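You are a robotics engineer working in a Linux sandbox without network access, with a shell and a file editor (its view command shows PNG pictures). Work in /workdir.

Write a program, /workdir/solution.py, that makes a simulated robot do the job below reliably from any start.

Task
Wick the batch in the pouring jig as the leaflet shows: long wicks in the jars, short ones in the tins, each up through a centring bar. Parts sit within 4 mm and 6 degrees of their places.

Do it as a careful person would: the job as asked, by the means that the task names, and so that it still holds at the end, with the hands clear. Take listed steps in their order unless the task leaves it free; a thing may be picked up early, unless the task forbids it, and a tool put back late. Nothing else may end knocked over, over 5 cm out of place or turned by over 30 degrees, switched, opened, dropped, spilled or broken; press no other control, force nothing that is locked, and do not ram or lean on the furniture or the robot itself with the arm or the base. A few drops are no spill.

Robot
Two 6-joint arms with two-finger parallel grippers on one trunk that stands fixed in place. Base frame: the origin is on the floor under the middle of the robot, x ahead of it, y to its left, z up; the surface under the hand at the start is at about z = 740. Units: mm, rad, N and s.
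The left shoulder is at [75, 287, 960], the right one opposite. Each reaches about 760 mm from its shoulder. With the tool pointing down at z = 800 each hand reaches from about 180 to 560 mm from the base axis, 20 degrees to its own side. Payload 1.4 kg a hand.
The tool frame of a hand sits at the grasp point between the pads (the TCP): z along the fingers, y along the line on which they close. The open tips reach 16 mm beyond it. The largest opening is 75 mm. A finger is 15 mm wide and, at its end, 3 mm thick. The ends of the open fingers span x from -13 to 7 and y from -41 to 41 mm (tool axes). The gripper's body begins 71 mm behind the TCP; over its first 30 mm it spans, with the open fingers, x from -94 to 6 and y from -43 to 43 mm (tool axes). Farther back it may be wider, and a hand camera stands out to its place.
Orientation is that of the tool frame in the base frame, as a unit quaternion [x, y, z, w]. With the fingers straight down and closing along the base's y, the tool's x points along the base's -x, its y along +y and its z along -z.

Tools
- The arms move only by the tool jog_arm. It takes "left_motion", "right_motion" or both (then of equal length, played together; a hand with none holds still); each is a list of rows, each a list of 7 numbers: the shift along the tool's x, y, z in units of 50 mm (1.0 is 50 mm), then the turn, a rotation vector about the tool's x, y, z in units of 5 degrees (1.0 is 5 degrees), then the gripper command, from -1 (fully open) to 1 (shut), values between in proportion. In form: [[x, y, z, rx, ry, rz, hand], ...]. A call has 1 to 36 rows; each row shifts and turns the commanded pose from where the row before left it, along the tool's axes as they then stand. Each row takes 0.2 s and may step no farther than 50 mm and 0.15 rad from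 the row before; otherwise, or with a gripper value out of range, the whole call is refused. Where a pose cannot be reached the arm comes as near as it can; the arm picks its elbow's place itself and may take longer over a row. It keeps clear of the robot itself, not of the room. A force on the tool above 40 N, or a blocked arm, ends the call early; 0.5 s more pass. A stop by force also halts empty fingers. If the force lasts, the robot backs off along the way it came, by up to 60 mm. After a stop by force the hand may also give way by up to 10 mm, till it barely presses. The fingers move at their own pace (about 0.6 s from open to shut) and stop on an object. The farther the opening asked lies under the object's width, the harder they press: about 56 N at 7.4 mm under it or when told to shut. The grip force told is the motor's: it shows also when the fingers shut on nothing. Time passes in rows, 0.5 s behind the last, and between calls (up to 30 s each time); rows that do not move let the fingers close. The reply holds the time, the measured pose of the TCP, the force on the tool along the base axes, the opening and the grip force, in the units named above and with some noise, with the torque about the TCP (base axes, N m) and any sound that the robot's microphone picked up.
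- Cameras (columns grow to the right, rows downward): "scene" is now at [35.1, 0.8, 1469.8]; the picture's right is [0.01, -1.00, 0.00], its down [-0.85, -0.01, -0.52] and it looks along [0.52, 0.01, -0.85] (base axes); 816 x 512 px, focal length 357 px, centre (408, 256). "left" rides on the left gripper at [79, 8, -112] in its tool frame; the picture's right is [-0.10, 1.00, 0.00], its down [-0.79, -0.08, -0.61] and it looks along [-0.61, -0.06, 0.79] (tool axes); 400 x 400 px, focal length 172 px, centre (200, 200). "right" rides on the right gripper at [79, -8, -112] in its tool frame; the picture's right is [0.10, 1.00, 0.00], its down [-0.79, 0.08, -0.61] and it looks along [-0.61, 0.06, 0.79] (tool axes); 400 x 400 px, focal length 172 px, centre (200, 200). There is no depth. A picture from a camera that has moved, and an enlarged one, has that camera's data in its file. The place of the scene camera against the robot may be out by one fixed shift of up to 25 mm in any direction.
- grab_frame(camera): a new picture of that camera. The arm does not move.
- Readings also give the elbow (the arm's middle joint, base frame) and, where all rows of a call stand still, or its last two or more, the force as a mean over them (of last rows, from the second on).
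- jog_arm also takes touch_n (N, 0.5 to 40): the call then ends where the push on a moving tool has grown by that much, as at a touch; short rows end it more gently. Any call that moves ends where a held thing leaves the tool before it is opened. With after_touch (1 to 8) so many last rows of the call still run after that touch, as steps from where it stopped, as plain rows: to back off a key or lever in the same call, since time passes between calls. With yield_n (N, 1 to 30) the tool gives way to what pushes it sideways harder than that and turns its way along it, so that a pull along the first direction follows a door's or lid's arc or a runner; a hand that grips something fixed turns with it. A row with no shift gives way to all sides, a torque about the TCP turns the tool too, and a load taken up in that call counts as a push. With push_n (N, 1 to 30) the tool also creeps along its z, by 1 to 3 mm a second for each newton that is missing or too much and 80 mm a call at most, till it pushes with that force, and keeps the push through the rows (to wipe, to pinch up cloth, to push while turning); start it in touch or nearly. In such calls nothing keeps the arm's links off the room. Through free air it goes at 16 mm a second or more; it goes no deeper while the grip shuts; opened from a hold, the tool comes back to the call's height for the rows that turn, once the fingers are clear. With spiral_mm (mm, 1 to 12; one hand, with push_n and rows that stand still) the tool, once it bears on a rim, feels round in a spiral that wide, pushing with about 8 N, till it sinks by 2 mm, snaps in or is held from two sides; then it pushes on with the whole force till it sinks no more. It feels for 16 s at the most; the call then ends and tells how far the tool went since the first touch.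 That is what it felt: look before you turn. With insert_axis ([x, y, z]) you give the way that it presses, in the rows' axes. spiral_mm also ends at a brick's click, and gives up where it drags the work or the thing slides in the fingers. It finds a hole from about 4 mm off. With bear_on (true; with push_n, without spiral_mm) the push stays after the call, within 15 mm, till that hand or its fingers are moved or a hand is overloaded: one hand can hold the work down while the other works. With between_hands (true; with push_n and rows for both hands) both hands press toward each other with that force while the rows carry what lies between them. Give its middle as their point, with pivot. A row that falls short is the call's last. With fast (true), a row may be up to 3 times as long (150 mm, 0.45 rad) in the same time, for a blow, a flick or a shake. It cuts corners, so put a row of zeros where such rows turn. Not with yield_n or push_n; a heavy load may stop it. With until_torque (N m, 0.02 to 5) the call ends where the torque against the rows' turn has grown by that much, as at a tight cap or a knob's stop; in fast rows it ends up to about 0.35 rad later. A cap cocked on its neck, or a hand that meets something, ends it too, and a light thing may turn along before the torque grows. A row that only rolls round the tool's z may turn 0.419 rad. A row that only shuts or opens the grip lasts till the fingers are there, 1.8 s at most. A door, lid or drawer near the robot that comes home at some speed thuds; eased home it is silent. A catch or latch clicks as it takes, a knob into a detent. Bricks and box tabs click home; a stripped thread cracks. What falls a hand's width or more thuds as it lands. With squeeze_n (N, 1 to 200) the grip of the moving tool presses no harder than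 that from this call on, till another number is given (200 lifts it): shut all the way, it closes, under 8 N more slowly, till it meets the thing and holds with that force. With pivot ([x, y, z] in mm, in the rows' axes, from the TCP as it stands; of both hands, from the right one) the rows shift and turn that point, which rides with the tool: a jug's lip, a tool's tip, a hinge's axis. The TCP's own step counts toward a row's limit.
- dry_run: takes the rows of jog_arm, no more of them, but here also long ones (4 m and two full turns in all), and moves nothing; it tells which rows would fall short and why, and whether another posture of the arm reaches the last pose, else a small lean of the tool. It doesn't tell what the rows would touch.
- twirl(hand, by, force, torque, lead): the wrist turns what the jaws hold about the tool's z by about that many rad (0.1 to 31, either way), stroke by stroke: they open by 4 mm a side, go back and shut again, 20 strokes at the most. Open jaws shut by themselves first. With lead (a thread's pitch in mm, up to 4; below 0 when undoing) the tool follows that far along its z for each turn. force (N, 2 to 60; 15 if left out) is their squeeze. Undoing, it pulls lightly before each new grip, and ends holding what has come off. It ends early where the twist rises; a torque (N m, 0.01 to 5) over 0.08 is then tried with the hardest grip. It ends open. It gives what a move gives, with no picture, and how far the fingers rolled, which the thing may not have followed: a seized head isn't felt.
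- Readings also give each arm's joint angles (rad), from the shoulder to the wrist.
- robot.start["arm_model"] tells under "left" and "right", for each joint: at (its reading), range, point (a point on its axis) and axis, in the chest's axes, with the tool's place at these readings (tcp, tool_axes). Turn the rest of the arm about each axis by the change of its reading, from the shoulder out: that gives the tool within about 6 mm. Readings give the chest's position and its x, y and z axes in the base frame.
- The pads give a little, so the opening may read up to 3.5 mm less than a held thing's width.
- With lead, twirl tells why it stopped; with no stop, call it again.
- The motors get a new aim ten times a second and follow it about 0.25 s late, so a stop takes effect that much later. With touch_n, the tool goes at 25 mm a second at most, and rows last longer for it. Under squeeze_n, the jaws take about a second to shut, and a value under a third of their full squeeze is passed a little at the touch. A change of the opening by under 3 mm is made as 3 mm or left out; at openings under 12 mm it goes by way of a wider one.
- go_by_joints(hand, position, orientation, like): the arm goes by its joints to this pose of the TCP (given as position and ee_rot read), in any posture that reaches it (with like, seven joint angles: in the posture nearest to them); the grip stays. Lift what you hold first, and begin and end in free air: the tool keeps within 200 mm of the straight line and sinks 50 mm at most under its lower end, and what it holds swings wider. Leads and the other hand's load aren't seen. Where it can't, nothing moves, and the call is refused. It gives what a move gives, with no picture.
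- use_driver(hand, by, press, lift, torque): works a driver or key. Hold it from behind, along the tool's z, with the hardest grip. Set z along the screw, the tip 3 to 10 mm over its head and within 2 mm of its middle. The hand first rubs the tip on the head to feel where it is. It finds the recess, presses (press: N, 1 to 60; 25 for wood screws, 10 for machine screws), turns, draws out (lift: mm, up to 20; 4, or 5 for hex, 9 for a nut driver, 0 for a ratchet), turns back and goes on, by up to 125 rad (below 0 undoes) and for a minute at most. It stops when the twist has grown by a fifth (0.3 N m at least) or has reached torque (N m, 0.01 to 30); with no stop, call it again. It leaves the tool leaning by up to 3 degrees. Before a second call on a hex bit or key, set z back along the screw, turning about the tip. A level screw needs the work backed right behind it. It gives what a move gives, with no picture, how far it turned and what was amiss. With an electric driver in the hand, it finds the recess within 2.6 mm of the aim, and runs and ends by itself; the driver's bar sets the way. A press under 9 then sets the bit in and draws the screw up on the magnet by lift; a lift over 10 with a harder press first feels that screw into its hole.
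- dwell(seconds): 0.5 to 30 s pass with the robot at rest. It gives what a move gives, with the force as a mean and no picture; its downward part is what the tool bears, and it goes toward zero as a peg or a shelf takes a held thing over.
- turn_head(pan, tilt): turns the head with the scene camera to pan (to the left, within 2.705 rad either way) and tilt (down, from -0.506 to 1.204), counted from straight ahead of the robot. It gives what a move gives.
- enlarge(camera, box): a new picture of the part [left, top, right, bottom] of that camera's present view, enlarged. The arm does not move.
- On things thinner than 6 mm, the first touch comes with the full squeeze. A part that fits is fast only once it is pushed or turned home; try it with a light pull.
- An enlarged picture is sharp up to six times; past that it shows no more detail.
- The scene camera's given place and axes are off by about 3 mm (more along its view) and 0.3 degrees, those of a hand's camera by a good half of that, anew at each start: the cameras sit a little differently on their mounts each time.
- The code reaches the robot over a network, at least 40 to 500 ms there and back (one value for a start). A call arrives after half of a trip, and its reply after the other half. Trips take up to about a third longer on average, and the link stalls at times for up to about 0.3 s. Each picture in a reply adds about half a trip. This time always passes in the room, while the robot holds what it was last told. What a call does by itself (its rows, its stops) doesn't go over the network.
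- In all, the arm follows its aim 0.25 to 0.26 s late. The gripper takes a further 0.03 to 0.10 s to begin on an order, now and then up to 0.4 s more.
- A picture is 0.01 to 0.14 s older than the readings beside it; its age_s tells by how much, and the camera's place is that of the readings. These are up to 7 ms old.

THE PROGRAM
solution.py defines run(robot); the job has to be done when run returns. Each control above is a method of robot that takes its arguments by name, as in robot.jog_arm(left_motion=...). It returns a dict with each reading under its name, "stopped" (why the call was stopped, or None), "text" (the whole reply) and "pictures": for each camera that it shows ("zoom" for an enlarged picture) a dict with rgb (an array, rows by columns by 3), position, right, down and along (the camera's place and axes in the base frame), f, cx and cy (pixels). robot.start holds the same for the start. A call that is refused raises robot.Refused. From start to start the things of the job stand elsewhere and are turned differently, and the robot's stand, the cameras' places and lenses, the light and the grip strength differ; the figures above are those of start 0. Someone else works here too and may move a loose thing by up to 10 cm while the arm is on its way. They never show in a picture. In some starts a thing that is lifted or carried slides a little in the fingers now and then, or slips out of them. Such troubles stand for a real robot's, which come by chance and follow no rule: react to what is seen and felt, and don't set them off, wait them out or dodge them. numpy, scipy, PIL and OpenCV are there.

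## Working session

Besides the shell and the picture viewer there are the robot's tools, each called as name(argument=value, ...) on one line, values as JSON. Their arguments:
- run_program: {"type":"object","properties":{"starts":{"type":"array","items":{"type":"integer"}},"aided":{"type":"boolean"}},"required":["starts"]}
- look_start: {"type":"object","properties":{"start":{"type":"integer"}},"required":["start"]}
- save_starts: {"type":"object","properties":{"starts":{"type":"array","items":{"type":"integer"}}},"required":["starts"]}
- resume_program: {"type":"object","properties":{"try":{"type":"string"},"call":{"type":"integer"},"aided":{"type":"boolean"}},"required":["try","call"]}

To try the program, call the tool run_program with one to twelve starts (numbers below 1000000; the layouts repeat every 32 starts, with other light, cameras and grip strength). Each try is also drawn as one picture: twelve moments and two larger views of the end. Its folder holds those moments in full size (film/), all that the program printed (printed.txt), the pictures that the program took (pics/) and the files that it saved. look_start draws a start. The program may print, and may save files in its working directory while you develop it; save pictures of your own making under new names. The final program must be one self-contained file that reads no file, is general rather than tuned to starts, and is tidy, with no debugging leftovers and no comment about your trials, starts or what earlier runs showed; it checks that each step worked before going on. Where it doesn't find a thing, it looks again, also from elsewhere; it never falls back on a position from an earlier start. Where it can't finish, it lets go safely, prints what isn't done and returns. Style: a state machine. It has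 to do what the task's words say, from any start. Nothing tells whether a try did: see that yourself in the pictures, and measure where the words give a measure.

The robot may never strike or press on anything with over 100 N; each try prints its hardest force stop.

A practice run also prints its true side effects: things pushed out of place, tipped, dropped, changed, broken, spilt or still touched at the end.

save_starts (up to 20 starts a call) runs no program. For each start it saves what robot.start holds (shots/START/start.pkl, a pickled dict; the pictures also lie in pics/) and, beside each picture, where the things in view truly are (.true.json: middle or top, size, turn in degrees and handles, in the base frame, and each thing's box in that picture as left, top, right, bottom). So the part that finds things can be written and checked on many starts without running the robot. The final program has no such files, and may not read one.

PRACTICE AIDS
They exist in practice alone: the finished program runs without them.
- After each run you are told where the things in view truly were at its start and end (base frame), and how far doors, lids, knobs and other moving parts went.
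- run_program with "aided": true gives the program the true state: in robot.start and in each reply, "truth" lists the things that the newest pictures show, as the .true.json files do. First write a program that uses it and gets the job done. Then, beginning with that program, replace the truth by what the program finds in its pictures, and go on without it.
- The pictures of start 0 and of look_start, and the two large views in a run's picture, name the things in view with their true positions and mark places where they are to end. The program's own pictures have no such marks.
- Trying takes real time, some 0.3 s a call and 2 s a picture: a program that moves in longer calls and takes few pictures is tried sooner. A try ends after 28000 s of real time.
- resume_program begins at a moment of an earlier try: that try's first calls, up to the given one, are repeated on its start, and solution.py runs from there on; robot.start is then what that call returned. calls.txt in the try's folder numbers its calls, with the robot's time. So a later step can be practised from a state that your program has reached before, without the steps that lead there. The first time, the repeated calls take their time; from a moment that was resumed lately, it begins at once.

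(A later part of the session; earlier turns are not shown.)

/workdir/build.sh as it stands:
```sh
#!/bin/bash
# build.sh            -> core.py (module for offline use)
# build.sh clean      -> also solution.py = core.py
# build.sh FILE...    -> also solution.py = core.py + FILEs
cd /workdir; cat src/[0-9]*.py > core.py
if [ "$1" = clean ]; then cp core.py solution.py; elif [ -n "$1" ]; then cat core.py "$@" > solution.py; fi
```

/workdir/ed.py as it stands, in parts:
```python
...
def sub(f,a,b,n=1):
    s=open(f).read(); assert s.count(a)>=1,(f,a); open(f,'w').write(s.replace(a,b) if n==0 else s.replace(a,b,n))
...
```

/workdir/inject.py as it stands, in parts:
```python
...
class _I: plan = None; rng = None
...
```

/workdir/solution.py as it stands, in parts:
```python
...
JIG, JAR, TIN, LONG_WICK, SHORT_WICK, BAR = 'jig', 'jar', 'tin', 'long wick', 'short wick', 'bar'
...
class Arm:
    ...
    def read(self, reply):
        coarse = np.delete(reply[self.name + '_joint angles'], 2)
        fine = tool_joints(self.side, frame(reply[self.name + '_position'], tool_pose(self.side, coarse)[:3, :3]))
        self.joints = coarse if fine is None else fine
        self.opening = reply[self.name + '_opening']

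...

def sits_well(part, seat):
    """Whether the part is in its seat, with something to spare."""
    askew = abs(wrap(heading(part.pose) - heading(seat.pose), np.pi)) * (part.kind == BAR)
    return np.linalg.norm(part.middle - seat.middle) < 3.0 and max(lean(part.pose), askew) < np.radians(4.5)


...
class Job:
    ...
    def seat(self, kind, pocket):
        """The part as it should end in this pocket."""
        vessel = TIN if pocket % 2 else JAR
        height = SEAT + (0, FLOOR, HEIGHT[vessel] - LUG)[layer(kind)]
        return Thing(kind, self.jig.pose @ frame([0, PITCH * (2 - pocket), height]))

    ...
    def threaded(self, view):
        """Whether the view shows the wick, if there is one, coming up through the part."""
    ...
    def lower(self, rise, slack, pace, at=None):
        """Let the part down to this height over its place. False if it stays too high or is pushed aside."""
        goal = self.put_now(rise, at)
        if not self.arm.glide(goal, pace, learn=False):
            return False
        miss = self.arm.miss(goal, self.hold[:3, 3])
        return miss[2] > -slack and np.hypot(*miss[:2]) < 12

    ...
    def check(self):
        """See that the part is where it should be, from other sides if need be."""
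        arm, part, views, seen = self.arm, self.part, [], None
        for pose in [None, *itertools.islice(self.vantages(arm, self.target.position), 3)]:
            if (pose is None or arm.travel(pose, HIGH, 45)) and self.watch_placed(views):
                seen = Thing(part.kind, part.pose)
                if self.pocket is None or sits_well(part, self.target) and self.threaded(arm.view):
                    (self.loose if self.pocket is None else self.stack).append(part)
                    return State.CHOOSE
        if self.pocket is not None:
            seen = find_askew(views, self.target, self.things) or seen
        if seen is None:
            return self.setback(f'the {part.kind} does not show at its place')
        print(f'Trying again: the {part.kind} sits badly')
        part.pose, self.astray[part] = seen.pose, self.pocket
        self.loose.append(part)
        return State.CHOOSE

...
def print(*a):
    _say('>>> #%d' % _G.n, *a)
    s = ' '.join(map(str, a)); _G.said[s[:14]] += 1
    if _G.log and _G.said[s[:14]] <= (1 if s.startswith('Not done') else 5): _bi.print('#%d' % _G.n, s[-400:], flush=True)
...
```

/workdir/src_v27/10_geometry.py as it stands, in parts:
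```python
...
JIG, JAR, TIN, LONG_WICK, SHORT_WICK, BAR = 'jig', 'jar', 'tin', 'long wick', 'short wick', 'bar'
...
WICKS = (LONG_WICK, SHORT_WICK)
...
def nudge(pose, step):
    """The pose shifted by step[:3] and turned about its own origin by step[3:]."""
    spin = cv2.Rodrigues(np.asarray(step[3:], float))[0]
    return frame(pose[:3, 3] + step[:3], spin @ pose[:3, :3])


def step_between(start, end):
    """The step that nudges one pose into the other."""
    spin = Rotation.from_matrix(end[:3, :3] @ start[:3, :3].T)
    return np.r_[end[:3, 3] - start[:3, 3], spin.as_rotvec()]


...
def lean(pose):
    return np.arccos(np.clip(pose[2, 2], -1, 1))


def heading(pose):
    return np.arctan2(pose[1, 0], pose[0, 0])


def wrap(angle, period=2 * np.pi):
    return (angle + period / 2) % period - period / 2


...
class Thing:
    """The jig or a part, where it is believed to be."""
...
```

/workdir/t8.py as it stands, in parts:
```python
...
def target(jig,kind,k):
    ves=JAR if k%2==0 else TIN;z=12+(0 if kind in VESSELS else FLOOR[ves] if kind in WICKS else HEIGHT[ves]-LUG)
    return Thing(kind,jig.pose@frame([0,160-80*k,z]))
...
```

```bash
cd /workdir && export OMP_NUM_THREADS=1 OPENBLAS_NUM_THREADS=1; python3 - <<'E'
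from ed import *
sub(J,'''def sits_well(part, seat):
    """Whether the part is in its seat, with something to spare."""
    askew = abs(wrap(heading(part.pose) - heading(seat.pose), np.pi)) * (part.kind == BAR)
    return np.linalg.norm(part.middle - seat.middle) < 3.0 and max(lean(part.pose), askew) < np.radians(4.5)
''','''def sits_well(part, seat, within=3.0):
    """Whether the part is in its seat, with something to spare."""
    askew = abs(wrap(heading(part.pose) - heading(seat.pose), np.pi)) * (part.kind == BAR)
    return np.linalg.norm(part.middle - seat.middle) < within and max(lean(part.pose), askew) < np.radians(4.5)
''')
sub(J,'''        """See that the part is where it should be, from other sides if need be."""
        arm, part, views, seen = self.arm, self.part, [], None
''','''        """See that the part is where it should be. If one view leaves a doubt, views from other sides are pooled."""
        arm, part, views, steps, seen = self.arm, self.part, [], [], None
''')
sub(J,'''                seen = Thing(part.kind, part.pose)
                if self.pocket is None or sits_well(part, self.target) and self.threaded(arm.view):
''','''                steps = steps * (part.kind not in WICKS) + [step_between(self.target.pose, part.pose)]
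                part.pose = nudge(self.target.pose, np.mean(steps, 0))
                seen, within = Thing(part.kind, part.pose), 3.0 if len(views) > 1 else 2.3
                if self.pocket is None or sits_well(part, self.target, within) and self.threaded(arm.view):
''')
E
./build.sh; awk 'length>120' src/*.py; grep -n "def nudge" -A6 src/10_geometry.py;  grep -n "def step_between" -A5 src/10_geometry.py
cat > t87.py <<'E'
import glob,pickle,re,os
for d in sorted(glob.glob('runs/0[12]*')):
    f=d+'/log.txt' if os.path.exists(d+'/log.txt') else d+'/printed.txt'
    if not os.path.exists(f): continue
    s=open(f).read(); inj='inject' in open(d+'/solution.py').read().lower() or 'STAGED' in s
    for m in re.finditer(r'#(\d+) STOPPED[^\n]*left the tool',s):
        ch=re.findall(r'CHOOSE (.*?) at .*? -> (.*?) (left|right) tilt (-?\d+)',s[:m.start()])
        after=re.findall(r'(TOPPLED.{0,60}|CHOOSE.{0,40}|Not done.{0,20})',s[m.end():])[:1]
        print(d[5:],m[1],'inj' if inj else '   ',ch[-1:],after,'FAIL' if 'Not done' in s else 'ok')
E
python3 t87.py | cut -c1-190; ls -d runs/0[12]* | wc -l
```

```text
67:def nudge(pose, step):
68-    """The pose shifted by step[:3] and turned about its own origin by step[3:]."""
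69-    spin = cv2.Rodrigues(np.asarray(step[3:], float))[0]
70-    return frame(pose[:3, 3] + step[:3], spin @ pose[:3, :3])
71-
72-
73-def step_between(start, end):
73:def step_between(start, end):
74-    """The step that nudges one pose into the other."""
75-    spin = Rotation.from_matrix(end[:3, :3] @ start[:3, :3].T)
76-    return np.r_[end[:3, 3] - start[:3, 3], spin.as_rotvec()]
77-
78-
015_start12 150     [('jar', '4', 'right', '0')] ['CHOOSE jar at [545.2 -30.6] -> 2 right tilt 32'] FAIL
020_start74 179     [('jar', '4', 'left', '0')] [] ok
021_start12 236     [('jar', '2', 'right', '32')] ['CHOOSE jar at [534.7 -35.1] -> 2 right tilt 24'] ok
022_start63 197     [('jar', '2', 'left', '38')] ['CHOOSE jar at [629.6 188.3] -> 2 left tilt 32 '] ok
023_start105 141 inj [('jar', '4', 'right', '0')] ['TOPPLED jar [575.2 -49.6 767. ] -50.42026369669286 true-est [-0.6 -'] ok
023_start105 293 inj [('jar', '[ 249.3 -180.5  767. ]', 'left', '132')] ['CHOOSE jar at [509.  -39.7] -> 4 right tilt 24'] ok
023_start105 318 inj [('jar', '4', 'right', '24')] ['TOPPLED jar [ 574.1 -173.1  767. ] -1.2636060914770395 true-est [-0'] ok
023_start96 290 inj [('jar', '2', 'left', '24')] ['CHOOSE jar at [ 527.6 -307.2] -> 2 right tilt '] FAIL
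026_start125 142 inj [('jar', '2', 'left', '0')] ['CHOOSE jar at [262.7 254. ] -> 0 left tilt 0 a'] ok
026_start125 236 inj [('jar', '4', 'right', '24')] ['CHOOSE jar at [490.   20.1] -> 4 right tilt 24'] ok
028_start215 360     [('jar', '4', 'left', '38')] ['Not done: pocket 5 has no ja'] FAIL
135
```

```bash
cd /workdir && cat inject.py; grep -h "STOPPED" runs/0{15_start12,21_start12,22_start63,28_start215,20_start74}/log.txt | cut -c1-100 | head; for r in runs/02[346]_*; do echo $r $(grep -c STAGED $r/log.txt) $(grep -m1 "Not done" $r/log.txt | cut -c1-60); done | awk '{printf "%s; ", $0}'
```

```text
# ---------------- development only: staged mishaps, to exercise the recoveries ----------------
class _I: plan = None; rng = None
def _plan(job):
    if _I.plan is None:
        seed = int(abs(job.robot.start['left_position'][0]) * 10 + abs(job.robot.start['right_position'][1]) * 1000)
        _I.rng = np.random.default_rng(seed); r = _I.rng
        _I.plan = dict(topple={JAR: int(r.integers(3))}, aside={(SHORT_WICK, LONG_WICK)[r.integers(2)]: int(r.integers(2))})
        if r.random() < 0.6: _I.plan['jig'] = _I.plan.pop('topple'); _I.plan['topple'] = {}
        else: _I.plan['jig'] = {}
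        extra = (None, None, TIN, SHORT_WICK, LONG_WICK)[r.integers(5)]
        if extra: _I.plan['topple'][extra] = int(r.integers(2))
        print('PLAN', _I.plan)
    return _I.plan
def _due(job, what):
    p = _plan(job)[what]; k = job.part.kind
    if k not in p: return False
    p[k] -= 1
    return p[k] == -1
_carry0, _set0 = Job.carry, Job.set_down
def _carry(job):
    if job.tries == 0 and not job.part.toppled and _due(job, 'topple'):
        arm, part = job.arm, job.part; up = shifted(arm.pose, 25 * UP); obs = job.obstacles(); ways = []
        angle = np.radians({JAR: 60, TIN: 80}.get(part.kind, 60)); load = faces(carry(job.hold, skin(part.kind)))
        for axis in compass(12):
            for lift in (0, 25, 50):
                g = nudge(shifted(up, lift * UP), np.r_[0, 0, 0, angle * axis])
                if arm.leeway(g) > 0.05 and arm.leeway(nudge(up, np.r_[0, 0, 0, angle / 2 * axis])) > 0.05:
                    gap = min(obs.gap(nudge(shifted(up, lift * UP), np.r_[0, 0, 0, s * angle * axis]), 75, load) for s in (0.5, 1))
                    if gap > 4: ways.append((min(gap, 25) - lift / 2 + 5 * _I.rng.random(), lift, g))
        if ways:
            _, lift, g = max(ways, key=lambda w: w[0]); top = shifted(up, lift * UP)
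            arm.glide(top, 10); arm.glide(g, 20); arm.work_fingers(job.take.opening); arm.glide(shifted(g, 50 * UP), 20); arm.glide(shifted(top, 50 * UP), 20)
            print('STAGED drop', part.kind, lift)
            return job.setback('staged')
        _I.plan['topple'][part.kind] = 0
    return _carry0(job)
def _set(job):
    global SEAT_AIMS
    if job.pocket is not None and _due(job, 'jig'):
        off = _I.rng.uniform(6, 30); way = job.jig.pose[:3, :3] @ compass(12)[_I.rng.choice([0, 1, 4, 5, 6, 7, 10, 11])]
        g = shifted(job.put_now(job.entry() + 30), off * way)
        if job.arm.leeway(g) > 0.03:
            job.arm.glide(shifted(job.arm.pose, (g[2, 3] - job.arm.pose[2, 3]) * UP), 10); job.arm.glide(g, 10); job.arm.work_fingers(job.take.opening); job.arm.glide(shifted(g, 30 * UP), 20)
            print('STAGED on jig', round(off))
            return job.setback('staged')
    if job.pocket is not None and _due(job, 'aside'):
        keep = job.target; job.target = Thing(keep.kind, shifted(keep.pose, 5.5 * compass(12)[_I.rng.integers(12)])); print('STAGED aside', job.part.kind)
        try: return _set0(job)
        finally: job.target = keep if job.pocket is not None else job.target
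    return _set0(job)
Job.carry, Job.set_down = _carry, _set
>>> #150 STOPPED stopped in row 6 (right hand): the held thing left the tool; the commanded pose is 
>>> #236 STOPPED stopped in row 6 (right hand): the held thing left the tool; the commanded pose is 
>>> #197 STOPPED stopped in row 6 (left hand): the held thing left the tool; the commanded pose is n
>>> #360 STOPPED stopped in row 5 (left hand): the held thing left the tool; the commanded pose is n
>>> #179 STOPPED stopped in row 6 (left hand): the held thing left the tool; the commanded pose is n
runs/023_start100 3; runs/023_start101 2; runs/023_start102 2; runs/023_start103 2; runs/023_start104 1 >>> #395 Not done: pocket 5 has no jar in place; runs/023_start105 3; runs/023_start106 2 >>> #445 Not done: pocket 4 has no short wick in place; runs/023_start107 3; runs/023_start96 1 >>> #619 Not done: pocket 3 has no jar in place; runs/023_start97 2; runs/023_start98 3; runs/023_start99 3; runs/024_start108 2; runs/024_start109 1 >>> #655 Not done: pocket 5 has no jar in place; runs/024_start110 2; runs/024_start111 1 >>> #240 Not done: pocket 3 has no jar in place; runs/024_start112 2; runs/024_start113 3 >>> #1157 Not done: pocket 5 has no bar in place; runs/024_start114 3; runs/024_start115 3; runs/024_start116 3; runs/024_start117 3; runs/024_start118 2; runs/024_start119 1 >>> #343 Not done: pocket 5 has no jar in place; runs/026_start109 2; runs/026_start111 3 >>> #936 Not done: pocket 1 has no long wick in place; runs/026_start113 3; runs/026_start119 2; runs/026_start120 3; runs/026_start121 3; runs/026_start122 3; runs/026_start123 2 >>> #882 Not done: pocket 1 has no long wick in place; runs/026_start124 1 >>> #290 Not done: pocket 1 has no jar in place; runs/026_start125 3; runs/026_start126 2; runs/026_start127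 2; 
```

```bash
cd /workdir && python3 - <<'E'
s=open('inject.py').read()
a=s.index("        _I.plan = dict(topple"); b=s.index("        print('PLAN'")
s=s[:a]+"        _I.plan = dict(topple={JAR: int(r.integers(3))}, aside={}, jig={})\n"+s[b:]
s=s.replace("for lift in (0, 25, 50):","for lift in (25, 45, 65):").replace("min(gap, 25) - lift / 2 + 5 * _I.rng.random()","min(gap, 12) - lift / 8 + 12 * _I.rng.random()").replace("{JAR: 60, TIN: 80}","{JAR: _I.rng.uniform(40, 75), TIN: 80}")
open('inject2.py','w').write(s)
E
./build.sh harness.py inject2.py && rm -rf src_v27 && cp -r src src_v27 && python3 -c "import ast;ast.parse(open('solution.py').read())"
```

```text
(no output)
```

run_program(starts=[247,227,228,229,230,231,232,233,234,235,236,237], aided=true)

```text
start 247: the program ran to its end; ended at 761 s after 372 calls; force stops 4, the hardest at 40 N; side effects: none; picture: runs/030_start247/film.png
truly, at the start (base frame, mm): amber jar middle [600.0, 109.0, 774.0], turned -123.0 degrees; long wick middle [349.0, -117.0, 789.0], turned -104.0 degrees; centring bar middle [389.0, 304.0, 748.0], turned -10.0 degrees; low tin middle [635.0, -1.0, 760.0], turned 69.0 degrees; short wick middle [414.0, 196.0, 775.0], turned -168.0 degrees; centring bar middle [356.0, 195.0, 748.0], turned 58.0 degrees; amber jar middle [651.0, 313.0, 774.0], turned 46.0 degrees; long wick middle [434.0, -120.0, 789.0], turned -76.0 degrees; centring bar middle [350.0, 98.0, 748.0], turned 5.0 degrees; low tin middle [662.0, -93.0, 760.0], turned 95.0 degrees; short wick middle [574.0, 389.0, 775.0], turned 106.0 degrees; centring bar middle [394.0, 8.0, 748.0], turned -34.0 degrees; amber jar middle [563.0, 238.0, 774.0], turned -94.0 degrees; long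 wick middle [481.0, -139.0, 789.0], turned -72.0 degrees; centring bar middle [391.0, -70.0, 748.0], turned 172.0 degrees; rotor vane middle [484.0, -254.0, 764.0], turned 90.0 degrees
truly, at the end (base frame, mm): amber jar middle [485.0, 280.0, 787.0], turned -48.0 degrees; long wick middle [349.0, -117.0, 789.0], turned -104.0 degrees; centring bar middle [389.0, 304.0, 748.0], turned -10.0 degrees; low tin middle [485.0, 41.0, 773.0], turned 66.0 degrees; short wick middle [414.0, 196.0, 775.0], turned -168.0 degrees; centring bar middle [356.0, 195.0, 748.0], turned 58.0 degrees; amber jar middle [679.0, 449.0, 767.0], turned -43.0 degrees; long wick middle [434.0, -120.0, 789.0], turned -76.0 degrees; centring bar middle [350.0, 98.0, 748.0], turned 5.0 degrees; low tin middle [486.0, 200.0, 773.0], turned 43.0 degrees; short wick middle [574.0, 389.0, 775.0], turned 106.0 degrees; centring bar middle [394.0, 8.0, 748.0], turned -34.0 degrees; amber jar middle [485.0, 121.0, 787.0], turned -125.0 degrees; long wick middle [481.0, -139.0, 789.0], turned -72.0 degrees; centring bar middle [391.0, -70.0, 748.0], turned 172.0 degrees; rotor hub middle [390.0, -390.0, 755.0], turned -90.0 degrees
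#59 PLAN {'topple': {'jar': 2}, 'aside': {}, 'jig': {}}
#88 Setback: the tin or a thing near it is not where it was
#97 STOPPED stopped (right hand): the force on the tool passed its limit at 40 N (the readings are from after the stop); the commanded pose is now the measured one
#99 Setback: the tin or a thing near it is not where it was
#109 STOPPED stopped (right hand): the force on the tool passed its limit at 40 N (the readings are from after the stop); the commanded pose is now the measured one
#111 Setback: the tin or a thing near it is not where it was
#122 Setback: the tin or a thing near it is not where it was
#131 STOPPED stopped (right hand): the force on the tool passed its limit at 40 N (the readings are from after the stop); the commanded pose is now the measured one
#133 Setback: the tin or a thing near it is not where it was
#143 STOPPED stopped (right hand): the force on the tool passed its limit at 40 N (the readings are from after the stop); the commanded pose is now the measured one
#315 STAGED drop jar 25
#316 Setback: the jar has left the fingers
#327 Setback: no jar is in view that a hand can take
#338 Setback: no jar is in view that a hand can take
#349 Setback: no jar is in view that a hand can take
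#360 Setback: no jar is in view that a hand can take
#371 Setback: no jar is in view that a hand can take
#372 Not done: pocket 5 has no jar in place
#372 END t=761 real 918 cpu 161

start 227: the program ran to its end; ended at 1056 s after 759 calls; force stops 0; side effects: none; picture: runs/030_start227/film.png
truly, at the start (base frame, mm): amber jar middle [525.0, 355.0, 774.0], turned 177.0 degrees; long wick middle [377.0, -192.0, 789.0], turned -88.0 degrees; centring bar middle [289.0, 170.0, 748.0], turned 20.0 degrees; low tin middle [615.0, 246.0, 760.0], turned 14.0 degrees; short wick middle [353.0, 225.0, 775.0], turned -60.0 degrees; centring bar middle [582.0, 65.0, 748.0], turned -173.0 degrees; amber jar middle [304.0, 378.0, 774.0], turned 97.0 degrees; long wick middle [384.0, -124.0, 789.0], turned -121.0 degrees; centring bar middle [586.0, 154.0, 748.0], turned -70.0 degrees; low tin middle [615.0, -91.0, 760.0], turned 108.0 degrees; short wick middle [525.0, 104.0, 775.0], turned -92.0 degrees; centring bar middle [295.0, 46.0, 748.0], turned -32.0 degrees; amber jar middle [518.0, 171.0, 774.0], turned -86.0 degrees; long wick middle [504.0, -83.0, 789.0], turned -90.0 degrees; centring bar middle [272.0, -36.0, 748.0], turned -89.0 degrees; rotor hub middle [340.0, -390.0, 755.0], turned -90.0 degrees
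truly, at the end (base frame, mm): amber jar middle [435.0, 120.0, 787.0], turned 132.0 degrees; centring bar middle [435.0, 200.0, 795.0], turned 0.0 degrees; low tin middle [435.0, 199.0, 773.0], turned 73.0 degrees; short wick middle [436.0, 200.0, 793.0], turned 124.0 degrees; centring bar middle [435.0, 281.0, 823.0], turned -180.0 degrees; amber jar middle [435.0, 280.0, 787.0], turned -91.0 degrees; long wick middle [435.0, 120.0, 807.0], turned -125.0 degrees; centring bar middle [435.0, -40.0, 823.0], turned -1.0 degrees; low tin middle [435.0, 40.0, 773.0], turned 47.0 degrees; short wick middle [435.0, 40.0, 793.0], turned -126.0 degrees; centring bar middle [435.0, 40.0, 795.0], turned 0.0 degrees; amber jar middle [435.0, -40.0, 787.0], turned -115.0 degrees; long wick middle [434.0, 280.0, 807.0], turned -82.0 degrees; centring bar middle [435.0, 120.0, 823.0], turned 0.0 degrees; rotor hub middle [340.0, -390.0, 755.0], turned -90.0 degrees; wax fir tree middle [365.0, -695.0, 768.0], turned -90.0 degrees
#53 PLAN {'topple': {'jar': 0}, 'aside': {}, 'jig': {}}
#122 STAGED drop jar 45
#123 Setback: the jar has left the fingers
#152 STOPPED stopped in row 14 (left hand): the held thing left the tool; the commanded pose is now the measured one
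#153 Setback: the jar has left the fingers
#719 Trying again: the bar sits badly
#759 END t=1056 real 1234 cpu 161

start 228: the program ran to its end; ended at 1456 s after 885 calls; force stops 0; side effects: none; picture: runs/030_start228/film.png
truly, at the start (base frame, mm): amber jar middle [524.0, 5.0, 774.0], turned 28.0 degrees; long wick middle [307.0, -122.0, 789.0], turned -112.0 degrees; centring bar middle [240.0, 151.0, 748.0], turned 20.0 degrees; low tin middle [466.0, -88.0, 760.0], turned -27.0 degrees; short wick middle [486.0, 165.0, 775.0], turned 159.0 degrees; centring bar middle [237.0, 98.0, 748.0], turned -7.0 degrees; amber jar middle [483.0, 254.0, 774.0], turned 31.0 degrees; long wick middle [290.0, -267.0, 789.0], turned -91.0 degrees; centring bar middle [293.0, 19.0, 748.0], turned -73.0 degrees; low tin middle [558.0, -205.0, 760.0], turned 119.0 degrees; short wick middle [534.0, 324.0, 775.0], turned -69.0 degrees; centring bar middle [251.0, -58.0, 748.0], turned -28.0 degrees; amber jar middle [267.0, 287.0, 774.0], turned 50.0 degrees; long wick middle [448.0, -257.0, 789.0], turned -78.0 degrees; centring bar middle [240.0, -163.0, 748.0], turned -78.0 degrees; rotor hub middle [290.0, -490.0, 755.0], turned -90.0 degrees
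truly, at the end (base frame, mm): amber jar middle [385.0, -139.0, 787.0], turned -3.0 degrees; long wick middle [384.0, 181.0, 807.0], turned 97.0 degrees; centring bar middle [384.0, 181.0, 823.0], turned 0.0 degrees; low tin middle [385.0, 100.0, 773.0], turned 93.0 degrees; centring bar middle [385.0, 20.0, 823.0], turned 0.0 degrees; amber jar middle [385.0, 21.0, 787.0], turned -160.0 degrees; centring bar middle [385.0, 101.0, 795.0], turned 0.0 degrees; low tin middle [385.0, -60.0, 773.0], turned 165.0 degrees; short wick middle [384.0, 100.0, 793.0], turned -115.0 degrees; centring bar middle [385.0, -141.0, 823.0], turned 0.0 degrees; amber jar middle [384.0, 181.0, 787.0], turned -54.0 degrees; centring bar middle [386.0, -61.0, 795.0], turned 0.0 degrees; rotor hub middle [290.0, -490.0, 755.0], turned -90.0 degrees; rotor vane middle [384.0, -472.0, 764.0], turned -90.0 degrees; carousel base middle [400.0, -655.0, 757.0], turned -90.0 degrees; rotor vane middle [384.0, -354.0, 764.0], turned 90.0 degrees
#60 PLAN {'topple': {'jar': 1}, 'aside': {}, 'jig': {}}
#160 STAGED drop jar 45
#161 Setback: the jar has left the fingers
#220 REFUSED go_by_joints it found no way there; nothing moved
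#229 REFUSED go_by_joints it found no way there; nothing moved
#468 Setback: no short wick is in view that a hand can take
#885 END t=1456 real 1645 cpu 304

start 229: the program ran to its end; ended at 1672 s after 845 calls; force stops 0; side effects: none; picture: runs/030_start229/film.png
truly, at the start (base frame, mm): amber jar middle [512.0, 305.0, 774.0], turned 154.0 degrees; long wick middle [298.0, -115.0, 789.0], turned -103.0 degrees; centring bar middle [335.0, 282.0, 748.0], turned -11.0 degrees; low tin middle [593.0, 24.0, 760.0], turned -90.0 degrees; short wick middle [552.0, 417.0, 775.0], turned -87.0 degrees; centring bar middle [274.0, 210.0, 748.0], turned 121.0 degrees; amber jar middle [334.0, 377.0, 774.0], turned 17.0 degrees; long wick middle [358.0, -144.0, 789.0], turned -53.0 degrees; centring bar middle [340.0, 129.0, 748.0], turned -29.0 degrees; low tin middle [540.0, -61.0, 760.0], turned -82.0 degrees; short wick middle [615.0, 264.0, 775.0], turned -105.0 degrees; centring bar middle [333.0, 45.0, 748.0], turned -12.0 degrees; amber jar middle [516.0, 120.0, 774.0], turned -97.0 degrees; long wick middle [453.0, -165.0, 789.0], turned -87.0 degrees; centring bar middle [338.0, -36.0, 748.0], turned 36.0 degrees; rotor vane middle [434.0, -254.0, 764.0], turned 90.0 degrees
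truly, at the end (base frame, mm): amber jar middle [435.0, -40.0, 787.0], turned -85.0 degrees; long wick middle [435.0, 281.0, 807.0], turned 82.0 degrees; centring bar middle [335.0, 282.0, 748.0], turned -11.0 degrees; low tin middle [435.0, 201.0, 773.0], turned -149.0 degrees; short wick middle [436.0, 40.0, 793.0], turned -164.0 degrees; centring bar middle [274.0, 210.0, 748.0], turned 121.0 degrees; amber jar middle [453.0, 141.0, 788.0], turned 133.0 degrees; long wick middle [419.0, 153.0, 782.0], turned 166.0 degrees; centring bar middle [340.0, 129.0, 748.0], turned -29.0 degrees; low tin middle [435.0, 41.0, 773.0], turned -142.0 degrees; short wick middle [435.0, 201.0, 793.0], turned -75.0 degrees; centring bar middle [333.0, 45.0, 748.0], turned -12.0 degrees; amber jar middle [434.0, 281.0, 787.0], turned -142.0 degrees; long wick middle [435.0, -41.0, 807.0], turned -60.0 degrees; centring bar middle [338.0, -36.0, 748.0], turned 36.0 degrees; rotor hub middle [340.0, -390.0, 755.0], turned -90.0 degrees
#53 PLAN {'topple': {'jar': 0}, 'aside': {}, 'jig': {}}
#126 STAGED drop jar 25
#127 Setback: the jar has left the fingers
#145 Setback: the jar or a thing near it is not where it was
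#452 Trying again: the long wick was caught on its way down
#497 Trying again: the long wick sits badly
#501 Setback: the long wick or a thing near it is not where it was
#512 Setback: the long wick does not show at its place
#553 STOPPED stopped in row 32 (right hand): the arm was blocked (arm near the robot's body); the commanded pose is now the measured one
#556 REFUSED go_by_joints it found no way there; nothing moved
#703 Setback: no long wick is in view that a hand can take
#726 Setback: no long wick is in view that a hand can take
#758 REFUSED go_by_joints it found no way there; nothing moved
#764 REFUSED go_by_joints it found no way there; nothing moved
#796 REFUSED go_by_joints it found no way there; nothing moved
#814 Setback: no long wick is in view that a hand can take
#821 Setback: no long wick is in view that a hand can take
#827 Setback: no long wick is in view that a hand can take
#845 Not done: pocket 3 has no long wick in place
#845 END t=1636 real 1858 cpu 502

start 230: the program ran to its end; ended at 1201 s after 663 calls; force stops 0; side effects: none; picture: runs/030_start230/film.png
truly, at the start (base frame, mm): amber jar middle [513.0, 373.0, 774.0], turned -115.0 degrees; long wick middle [372.0, -145.0, 789.0], turned -84.0 degrees; centring bar middle [625.0, 456.0, 748.0], turned 148.0 degrees; low tin middle [541.0, 65.0, 760.0], turned -123.0 degrees; short wick middle [370.0, 264.0, 775.0], turned -104.0 degrees; centring bar middle [263.0, 255.0, 748.0], turned 106.0 degrees; amber jar middle [541.0, 244.0, 774.0], turned -85.0 degrees; long wick middle [434.0, -92.0, 789.0], turned -76.0 degrees; centring bar middle [335.0, 156.0, 748.0], turned 1.0 degrees; low tin middle [507.0, -18.0, 760.0], turned -9.0 degrees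; short wick middle [320.0, 226.0, 775.0], turned 168.0 degrees; centring bar middle [336.0, 59.0, 748.0], turned 22.0 degrees; amber jar middle [545.0, 170.0, 774.0], turned -90.0 degrees; long wick middle [528.0, -127.0, 789.0], turned -86.0 degrees; centring bar middle [336.0, -42.0, 748.0], turned -155.0 degrees; rotor hub middle [340.0, -340.0, 755.0], turned -90.0 degrees
truly, at the end (base frame, mm): amber jar middle [434.0, 330.0, 787.0], turned -141.0 degrees; long wick middle [435.0, 170.0, 807.0], turned -21.0 degrees; centring bar middle [436.0, 11.0, 823.0], turned 180.0 degrees; low tin middle [435.0, 250.0, 773.0], turned -77.0 degrees; short wick middle [435.0, 250.0, 793.0], turned 19.0 degrees; centring bar middle [435.0, 251.0, 795.0], turned 179.0 degrees; amber jar middle [435.0, 11.0, 787.0], turned 50.0 degrees; centring bar middle [435.0, 171.0, 823.0], turned 0.0 degrees; low tin middle [435.0, 91.0, 773.0], turned -24.0 degrees; short wick middle [435.0, 90.0, 793.0], turned -100.0 degrees; centring bar middle [435.0, 329.0, 823.0], turned 179.0 degrees; amber jar middle [434.0, 170.0, 787.0], turned -76.0 degrees; long wick middle [435.0, 10.0, 807.0], turned -71.0 degrees; centring bar middle [434.0, 91.0, 795.0], turned 0.0 degrees; wax fir tree middle [365.0, -645.0, 768.0], turned -90.0 degrees; rotor hub middle [340.0, -340.0, 755.0], turned -90.0 degrees
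#55 PLAN {'topple': {'jar': 0}, 'aside': {}, 'jig': {}}
#123 STAGED drop jar 25
#124 Setback: the jar has left the fingers
#663 END t=1196 real 1231 cpu 103

start 231: the program ran to its end; ended at 1045 s after 720 calls; force stops 0; side effects: none; picture: runs/030_start231/film.png
truly, at the start (base frame, mm): amber jar middle [557.0, 249.0, 774.0], turned -171.0 degrees; long wick middle [285.0, -209.0, 789.0], turned -67.0 degrees; centring bar middle [300.0, 292.0, 748.0], turned -93.0 degrees; low tin middle [555.0, 126.0, 760.0], turned 177.0 degrees; short wick middle [472.0, 104.0, 775.0], turned 33.0 degrees; centring bar middle [464.0, 225.0, 748.0], turned -49.0 degrees; amber jar middle [408.0, 326.0, 774.0], turned -152.0 degrees; long wick middle [359.0, -219.0, 789.0], turned -63.0 degrees; centring bar middle [286.0, 118.0, 748.0], turned 83.0 degrees; low tin middle [497.0, -113.0, 760.0], turned 12.0 degrees; short wick middle [254.0, 246.0, 775.0], turned -166.0 degrees; centring bar middle [257.0, -89.0, 748.0], turned -116.0 degrees; amber jar middle [547.0, 40.0, 774.0], turned 149.0 degrees; long wick middle [368.0, -175.0, 789.0], turned -118.0 degrees; centring bar middle [567.0, -198.0, 748.0], turned -97.0 degrees; rotor vane middle [384.0, -304.0, 764.0], turned 90.0 degrees
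truly, at the end (base frame, mm): amber jar middle [385.0, -90.0, 787.0], turned -94.0 degrees; long wick middle [385.0, 230.0, 807.0], turned 173.0 degrees; centring bar middle [385.0, 229.0, 823.0], turned -180.0 degrees; low tin middle [386.0, 150.0, 773.0], turned -18.0 degrees; short wick middle [385.0, -10.0, 793.0], turned -122.0 degrees; centring bar middle [385.0, 70.0, 823.0], turned 0.0 degrees; amber jar middle [385.0, 69.0, 787.0], turned -33.0 degrees; long wick middle [385.0, 70.0, 807.0], turned -51.0 degrees; centring bar middle [386.0, 151.0, 795.0], turned 180.0 degrees; low tin middle [385.0, -10.0, 773.0], turned 12.0 degrees; short wick middle [386.0, 150.0, 793.0], turned -89.0 degrees; centring bar middle [384.0, -10.0, 795.0], turned -180.0 degrees; amber jar middle [385.0, 231.0, 787.0], turned 104.0 degrees; long wick middle [385.0, -89.0, 807.0], turned 142.0 degrees; centring bar middle [384.0, -89.0, 823.0], turned 0.0 degrees; rotor hub middle [290.0, -440.0, 755.0], turned -90.0 degrees
#61 PLAN {'topple': {'jar': 1}, 'aside': {}, 'jig': {}}
#151 Setback: the jar or a thing near it is not where it was
#177 STAGED drop jar 25
#178 Setback: the jar has left the fingers
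#720 END t=1044 real 1189 cpu 147

start 232: the program ran to its end; ended at 1095 s after 662 calls; force stops 0; side effects: none; picture: runs/030_start232/film.png
truly, at the start (base frame, mm): amber jar middle [436.0, 397.0, 774.0], turned 165.0 degrees; long wick middle [231.0, -111.0, 789.0], turned -89.0 degrees; centring bar middle [348.0, 256.0, 748.0], turned 162.0 degrees; low tin middle [545.0, 32.0, 760.0], turned 149.0 degrees; short wick middle [241.0, 304.0, 775.0], turned -75.0 degrees; centring bar middle [322.0, 172.0, 748.0], turned -11.0 degrees; amber jar middle [508.0, 139.0, 774.0], turned -67.0 degrees; long wick middle [380.0, -190.0, 789.0], turned -68.0 degrees; centring bar middle [287.0, 58.0, 748.0], turned 139.0 degrees; low tin middle [253.0, -179.0, 760.0], turned -93.0 degrees; short wick middle [513.0, 240.0, 775.0], turned 19.0 degrees; centring bar middle [569.0, -83.0, 748.0], turned -166.0 degrees; amber jar middle [600.0, 142.0, 774.0], turned -19.0 degrees; long wick middle [569.0, -209.0, 789.0], turned -88.0 degrees; centring bar middle [341.0, -42.0, 748.0], turned -99.0 degrees; rotor vane middle [434.0, -304.0, 764.0], turned 90.0 degrees
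truly, at the end (base frame, mm): amber jar middle [434.0, 70.0, 787.0], turned 119.0 degrees; long wick middle [435.0, 230.0, 807.0], turned 137.0 degrees; centring bar middle [435.0, 70.0, 823.0], turned -180.0 degrees; low tin middle [436.0, 150.0, 773.0], turned -151.0 degrees; short wick middle [436.0, -11.0, 793.0], turned 171.0 degrees; centring bar middle [435.0, 231.0, 823.0], turned 0.0 degrees; amber jar middle [434.0, 230.0, 787.0], turned -60.0 degrees; centring bar middle [435.0, -90.0, 823.0], turned -180.0 degrees; low tin middle [436.0, -11.0, 773.0], turned 72.0 degrees; short wick middle [436.0, 149.0, 793.0], turned 158.0 degrees; centring bar middle [436.0, 150.0, 795.0], turned 0.0 degrees; amber jar middle [435.0, -90.0, 787.0], turned -46.0 degrees; long wick middle [435.0, 69.0, 807.0], turned -50.0 degrees; centring bar middle [436.0, -10.0, 795.0], turned -180.0 degrees; rotor hub middle [340.0, -440.0, 755.0], turned -90.0 degrees; wax fir tree middle [365.0, -745.0, 768.0], turned -90.0 degrees
#54 PLAN {'topple': {'jar': 1}, 'aside': {}, 'jig': {}}
#188 STAGED drop jar 45
#189 Setback: the jar has left the fingers
#662 END t=1092 real 1165 cpu 116

start 233: the program ran to its end; ended at 1253 s after 659 calls; force stops 0; side effects: none; picture: runs/030_start233/film.png
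truly, at the start (base frame, mm): amber jar middle [547.0, 186.0, 774.0], turned 57.0 degrees; long wick middle [340.0, -322.0, 789.0], turned -122.0 degrees; centring bar middle [358.0, 188.0, 748.0], turned 74.0 degrees; low tin middle [530.0, -145.0, 760.0], turned 158.0 degrees; short wick middle [575.0, 37.0, 775.0], turned -110.0 degrees; centring bar middle [248.0, 39.0, 748.0], turned -133.0 degrees; amber jar middle [494.0, 40.0, 774.0], turned -63.0 degrees; long wick middle [415.0, -371.0, 789.0], turned -129.0 degrees; centring bar middle [280.0, -86.0, 748.0], turned -21.0 degrees; low tin middle [474.0, -253.0, 760.0], turned 69.0 degrees; short wick middle [220.0, 210.0, 775.0], turned -26.0 degrees; centring bar middle [215.0, -458.0, 748.0], turned 142.0 degrees; amber jar middle [475.0, -40.0, 774.0], turned 1.0 degrees; long wick middle [459.0, -359.0, 789.0], turned -113.0 degrees; centring bar middle [283.0, -247.0, 748.0], turned -144.0 degrees; rotor vane middle [384.0, -454.0, 764.0], turned 90.0 degrees
truly, at the end (base frame, mm): amber jar middle [384.0, -79.0, 787.0], turned -33.0 degrees; centring bar middle [385.0, 0.0, 795.0], turned 0.0 degrees; low tin middle [385.0, 0.0, 773.0], turned 23.0 degrees; short wick middle [386.0, -160.0, 793.0], turned -150.0 degrees; centring bar middle [385.0, 79.0, 823.0], turned 0.0 degrees; amber jar middle [385.0, 81.0, 787.0], turned -48.0 degrees; long wick middle [383.0, -80.0, 807.0], turned 105.0 degrees; centring bar middle [386.0, -161.0, 795.0], turned -180.0 degrees; low tin middle [385.0, -160.0, 773.0], turned -155.0 degrees; short wick middle [386.0, 0.0, 793.0], turned -128.0 degrees; centring bar middle [384.0, -80.0, 823.0], turned -179.0 degrees; amber jar middle [385.0, -241.0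, 787.0], turned 166.0 degrees; long wick middle [384.0, 80.0, 807.0], turned -38.0 degrees; centring bar middle [384.0, -240.0, 823.0], turned -180.0 degrees; rotor hub middle [290.0, -590.0, 755.0], turned -90.0 degrees; rotor vane middle [384.0, -572.0, 764.0], turned -90.0 degrees
#58 PLAN {'topple': {'jar': 1}, 'aside': {}, 'jig': {}}
#159 STAGED drop jar 25
#160 Setback: the jar has left the fingers
#659 END t=1248 real 1226 cpu 100

start 234: the program ran to its end; ended at 517 s after 323 calls; force stops 0; side effects: none; picture: runs/030_start234/film.png
truly, at the start (base frame, mm): amber jar middle [271.0, 413.0, 774.0], turned -131.0 degrees; long wick middle [311.0, -120.0, 789.0], turned -66.0 degrees; centring bar middle [587.0, 270.0, 748.0], turned 96.0 degrees; low tin middle [463.0, 276.0, 760.0], turned 178.0 degrees; short wick middle [467.0, 184.0, 775.0], turned 78.0 degrees; centring bar middle [254.0, 67.0, 748.0], turned 10.0 degrees; amber jar middle [305.0, 283.0, 774.0], turned -50.0 degrees; long wick middle [424.0, -130.0, 789.0], turned -100.0 degrees; centring bar middle [466.0, 107.0, 748.0], turned -143.0 degrees; low tin middle [538.0, -20.0, 760.0], turned -52.0 degrees; short wick middle [511.0, 186.0, 775.0], turned 165.0 degrees; centring bar middle [276.0, -235.0, 748.0], turned -4.0 degrees; amber jar middle [469.0, 379.0, 774.0], turned -56.0 degrees; long wick middle [569.0, -147.0, 789.0], turned -59.0 degrees; centring bar middle [303.0, -46.0, 748.0], turned 113.0 degrees; rotor vane middle [384.0, -372.0, 764.0], turned -90.0 degrees
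truly, at the end (base frame, mm): amber jar middle [385.0, 121.0, 787.0], turned 155.0 degrees; long wick middle [311.0, -120.0, 789.0], turned -66.0 degrees; centring bar middle [587.0, 270.0, 748.0], turned 96.0 degrees; low tin middle [384.0, 200.0, 773.0], turned 87.0 degrees; short wick middle [467.0, 184.0, 775.0], turned 78.0 degrees; centring bar middle [254.0, 67.0, 748.0], turned 10.0 degrees; amber jar middle [385.0, 279.0, 787.0], turned -96.0 degrees; long wick middle [424.0, -130.0, 789.0], turned -100.0 degrees; centring bar middle [466.0, 107.0, 748.0], turned -143.0 degrees; low tin middle [385.0, 40.0, 773.0], turned 69.0 degrees; short wick middle [511.0, 186.0, 775.0], turned 165.0 degrees; centring bar middle [276.0, -235.0, 748.0], turned -4.0 degrees; amber jar middle [678.0, 509.0, 767.0], turned 23.0 degrees; long wick middle [569.0, -147.0, 789.0], turned -59.0 degrees; centring bar middle [303.0, -46.0, 748.0], turned 113.0 degrees; rotor hub middle [290.0, -390.0, 755.0], turned -90.0 degrees
#55 PLAN {'topple': {'jar': 1}, 'aside': {}, 'jig': {}}
#79 Setback: the tin or a thing near it is not where it was
#175 STAGED drop jar 25
#176 Setback: the jar has left the fingers
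#194 Setback: the jar or a thing near it is not where it was
#234 Setback: no jar is in view that a hand can take
#245 Setback: no jar is in view that a hand can take
#256 Setback: no jar is in view that a hand can take
#267 Setback: no jar is in view that a hand can take
#278 Setback: no jar is in view that a hand can take
#323 Not done: pocket 5 has no jar in place
#323 END t=517 real 680 cpu 111

start 235: the program ran to its end; ended at 492 s after 311 calls; force stops 0; side effects: none; picture: runs/030_start235/film.png
truly, at the start (base frame, mm): amber jar middle [513.0, 253.0, 774.0], turned 34.0 degrees; long wick middle [385.0, -100.0, 789.0], turned -89.0 degrees; centring bar middle [283.0, 268.0, 748.0], turned 123.0 degrees; low tin middle [521.0, -12.0, 760.0], turned 45.0 degrees; short wick middle [481.0, 402.0, 775.0], turned 90.0 degrees; centring bar middle [348.0, 374.0, 748.0], turned -90.0 degrees; amber jar middle [602.0, 273.0, 774.0], turned 112.0 degrees; long wick middle [338.0, -116.0, 789.0], turned -76.0 degrees; centring bar middle [293.0, 80.0, 748.0], turned -14.0 degrees; low tin middle [587.0, -126.0, 760.0], turned -105.0 degrees; short wick middle [294.0, 352.0, 775.0], turned -119.0 degrees; centring bar middle [257.0, 155.0, 748.0], turned 10.0 degrees; amber jar middle [540.0, 155.0, 774.0], turned -79.0 degrees; long wick middle [469.0, -162.0, 789.0], turned -71.0 degrees; centring bar middle [333.0, -40.0, 748.0], turned -159.0 degrees; rotor hub middle [340.0, -390.0, 755.0], turned -90.0 degrees
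truly, at the end (base frame, mm): amber jar middle [434.0, 280.0, 787.0], turned -100.0 degrees; long wick middle [385.0, -100.0, 789.0], turned -89.0 degrees; centring bar middle [283.0, 268.0, 748.0], turned 123.0 degrees; low tin middle [435.0, 200.0, 773.0], turned 104.0 degrees; short wick middle [481.0, 402.0, 775.0], turned 90.0 degrees; centring bar middle [348.0, 374.0, 748.0], turned -90.0 degrees; amber jar middle [434.0, 120.0, 787.0], turned -136.0 degrees; long wick middle [338.0, -116.0, 789.0], turned -76.0 degrees; centring bar middle [293.0, 80.0, 748.0], turned -14.0 degrees; low tin middle [434.0, 40.0, 773.0], turned 179.0 degrees; short wick middle [294.0, 352.0, 775.0], turned -119.0 degrees; centring bar middle [257.0, 155.0, 748.0], turned 10.0 degrees; amber jar middle [607.0, 216.0, 767.0], turned -18.0 degrees; long wick middle [469.0, -162.0, 789.0], turned -71.0 degrees; centring bar middle [333.0, -40.0, 748.0], turned -159.0 degrees; rotor hub middle [340.0, -390.0, 755.0], turned -90.0 degrees
#53 PLAN {'topple': {'jar': 1}, 'aside': {}, 'jig': {}}
#153 STAGED drop jar 65
#154 Setback: the jar has left the fingers
#199 Setback: no jar is in view that a hand can take
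#211 Setback: no jar is in view that a hand can take
#222 Setback: no jar is in view that a hand can take
#233 Setback: no jar is in view that a hand can take
#244 Setback: no jar is in view that a hand can take
#311 Not done: pocket 5 has no jar in place
#311 END t=492 real 651 cpu 107

start 236: the program ran to its end; ended at 1336 s after 813 calls; force stops 0; side effects: none; picture: runs/030_start236/film.png
truly, at the start (base frame, mm): amber jar middle [348.0, 233.0, 774.0], turned 124.0 degrees; long wick middle [374.0, -238.0, 789.0], turned -63.0 degrees; centring bar middle [282.0, 77.0, 748.0], turned -94.0 degrees; low tin middle [613.0, -186.0, 760.0], turned 169.0 degrees; short wick middle [527.0, 169.0, 775.0], turned -94.0 degrees; centring bar middle [352.0, 22.0, 748.0], turned 157.0 degrees; amber jar middle [552.0, -24.0, 774.0], turned -2.0 degrees; long wick middle [373.0, -335.0, 789.0], turned -122.0 degrees; centring bar middle [305.0, -79.0, 748.0], turned -19.0 degrees; low tin middle [537.0, -281.0, 760.0], turned 156.0 degrees; short wick middle [608.0, 202.0, 775.0], turned -79.0 degrees; centring bar middle [597.0, 103.0, 748.0], turned 161.0 degrees; amber jar middle [508.0, -177.0, 774.0], turned 101.0 degrees; long wick middle [422.0, -333.0, 789.0], turned -98.0 degrees; centring bar middle [322.0, -285.0, 748.0], turned 104.0 degrees; rotor vane middle [434.0, -454.0, 764.0], turned 90.0 degrees
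truly, at the end (base frame, mm): amber jar middle [434.0, 80.0, 787.0], turned 124.0 degrees; centring bar middle [435.0, -1.0, 795.0], turned 0.0 degrees; low tin middle [435.0, -161.0, 773.0], turned 109.0 degrees; short wick middle [436.0, 0.0, 793.0], turned 95.0 degrees; centring bar middle [434.0, -240.0, 823.0], turned 0.0 degrees; amber jar middle [436.0, -80.0, 787.0], turned -17.0 degrees; long wick middle [436.0, -80.0, 807.0], turned -51.0 degrees; centring bar middle [436.0, -80.0, 823.0], turned 0.0 degrees; low tin middle [435.0, 0.0, 773.0], turned 21.0 degrees; centring bar middle [434.0, 83.0, 823.0], turned -180.0 degrees; amber jar middle [435.0, -241.0, 787.0], turned -138.0 degrees; long wick middle [434.0, 81.0, 807.0], turned -173.0 degrees; centring bar middle [435.0, -160.0, 795.0], turned -180.0 degrees; rotor hub middle [340.0, -590.0, 755.0], turned -90.0 degrees; rotor vane middle [434.0, -572.0, 764.0], turned -90.0 degrees; rotor vane middle [434.0, -454.0, 764.0], turned 90.0 degrees
#54 PLAN {'topple': {'jar': 2}, 'aside': {}, 'jig': {}}
#185 STAGED drop jar 65
#186 Setback: the jar has left the fingers
#813 END t=1336 real 1434 cpu 167

start 237: the program ran to its end; ended at 1101 s after 694 calls; force stops 0; side effects: none; picture: runs/030_start237/film.png
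truly, at the start (base frame, mm): amber jar middle [592.0, 273.0, 774.0], turned 112.0 degrees; long wick middle [291.0, -182.0, 789.0], turned -104.0 degrees; centring bar middle [339.0, 324.0, 748.0], turned -19.0 degrees; low tin middle [536.0, -17.0, 760.0], turned -60.0 degrees; short wick middle [506.0, 203.0, 775.0], turned 24.0 degrees; centring bar middle [285.0, 150.0, 748.0], turned -17.0 degrees; amber jar middle [553.0, -129.0, 774.0], turned -62.0 degrees; long wick middle [365.0, -179.0, 789.0], turned -118.0 degrees; centring bar middle [285.0, 78.0, 748.0], turned 160.0 degrees; low tin middle [298.0, -271.0, 760.0], turned -67.0 degrees; short wick middle [597.0, 188.0, 775.0], turned -14.0 degrees; centring bar middle [265.0, 11.0, 748.0], turned 24.0 degrees; amber jar middle [515.0, 119.0, 774.0], turned -148.0 degrees; long wick middle [448.0, -219.0, 789.0], turned -78.0 degrees; centring bar middle [323.0, -130.0, 748.0], turned 14.0 degrees; rotor vane middle [434.0, -304.0, 764.0], turned 90.0 degrees
truly, at the end (base frame, mm): amber jar middle [435.0, 69.0, 787.0], turned 177.0 degrees; long wick middle [434.0, 231.0, 807.0], turned 165.0 degrees; centring bar middle [435.0, 70.0, 823.0], turned 0.0 degrees; low tin middle [435.0, 150.0, 773.0], turned -104.0 degrees; short wick middle [435.0, 150.0, 793.0], turned 160.0 degrees; centring bar middle [435.0, 151.0, 795.0], turned 0.0 degrees; amber jar middle [434.0, -90.0, 787.0], turned -78.0 degrees; long wick middle [435.0, -90.0, 807.0], turned 94.0 degrees; centring bar middle [434.0, -11.0, 795.0], turned 0.0 degrees; low tin middle [434.0, -10.0, 773.0], turned 68.0 degrees; short wick middle [435.0, -10.0, 793.0], turned -29.0 degrees; centring bar middle [435.0, -90.0, 823.0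], turned 0.0 degrees; amber jar middle [435.0, 231.0, 787.0], turned -132.0 degrees; long wick middle [434.0, 69.0, 807.0], turned -18.0 degrees; centring bar middle [435.0, 230.0, 823.0], turned -180.0 degrees; rotor hub middle [340.0, -440.0, 755.0], turned -90.0 degrees
#57 PLAN {'topple': {'jar': 2}, 'aside': {}, 'jig': {}}
#194 STAGED drop jar 65
#195 Setback: the jar has left the fingers
#694 END t=1099 real 1195 cpu 130
```

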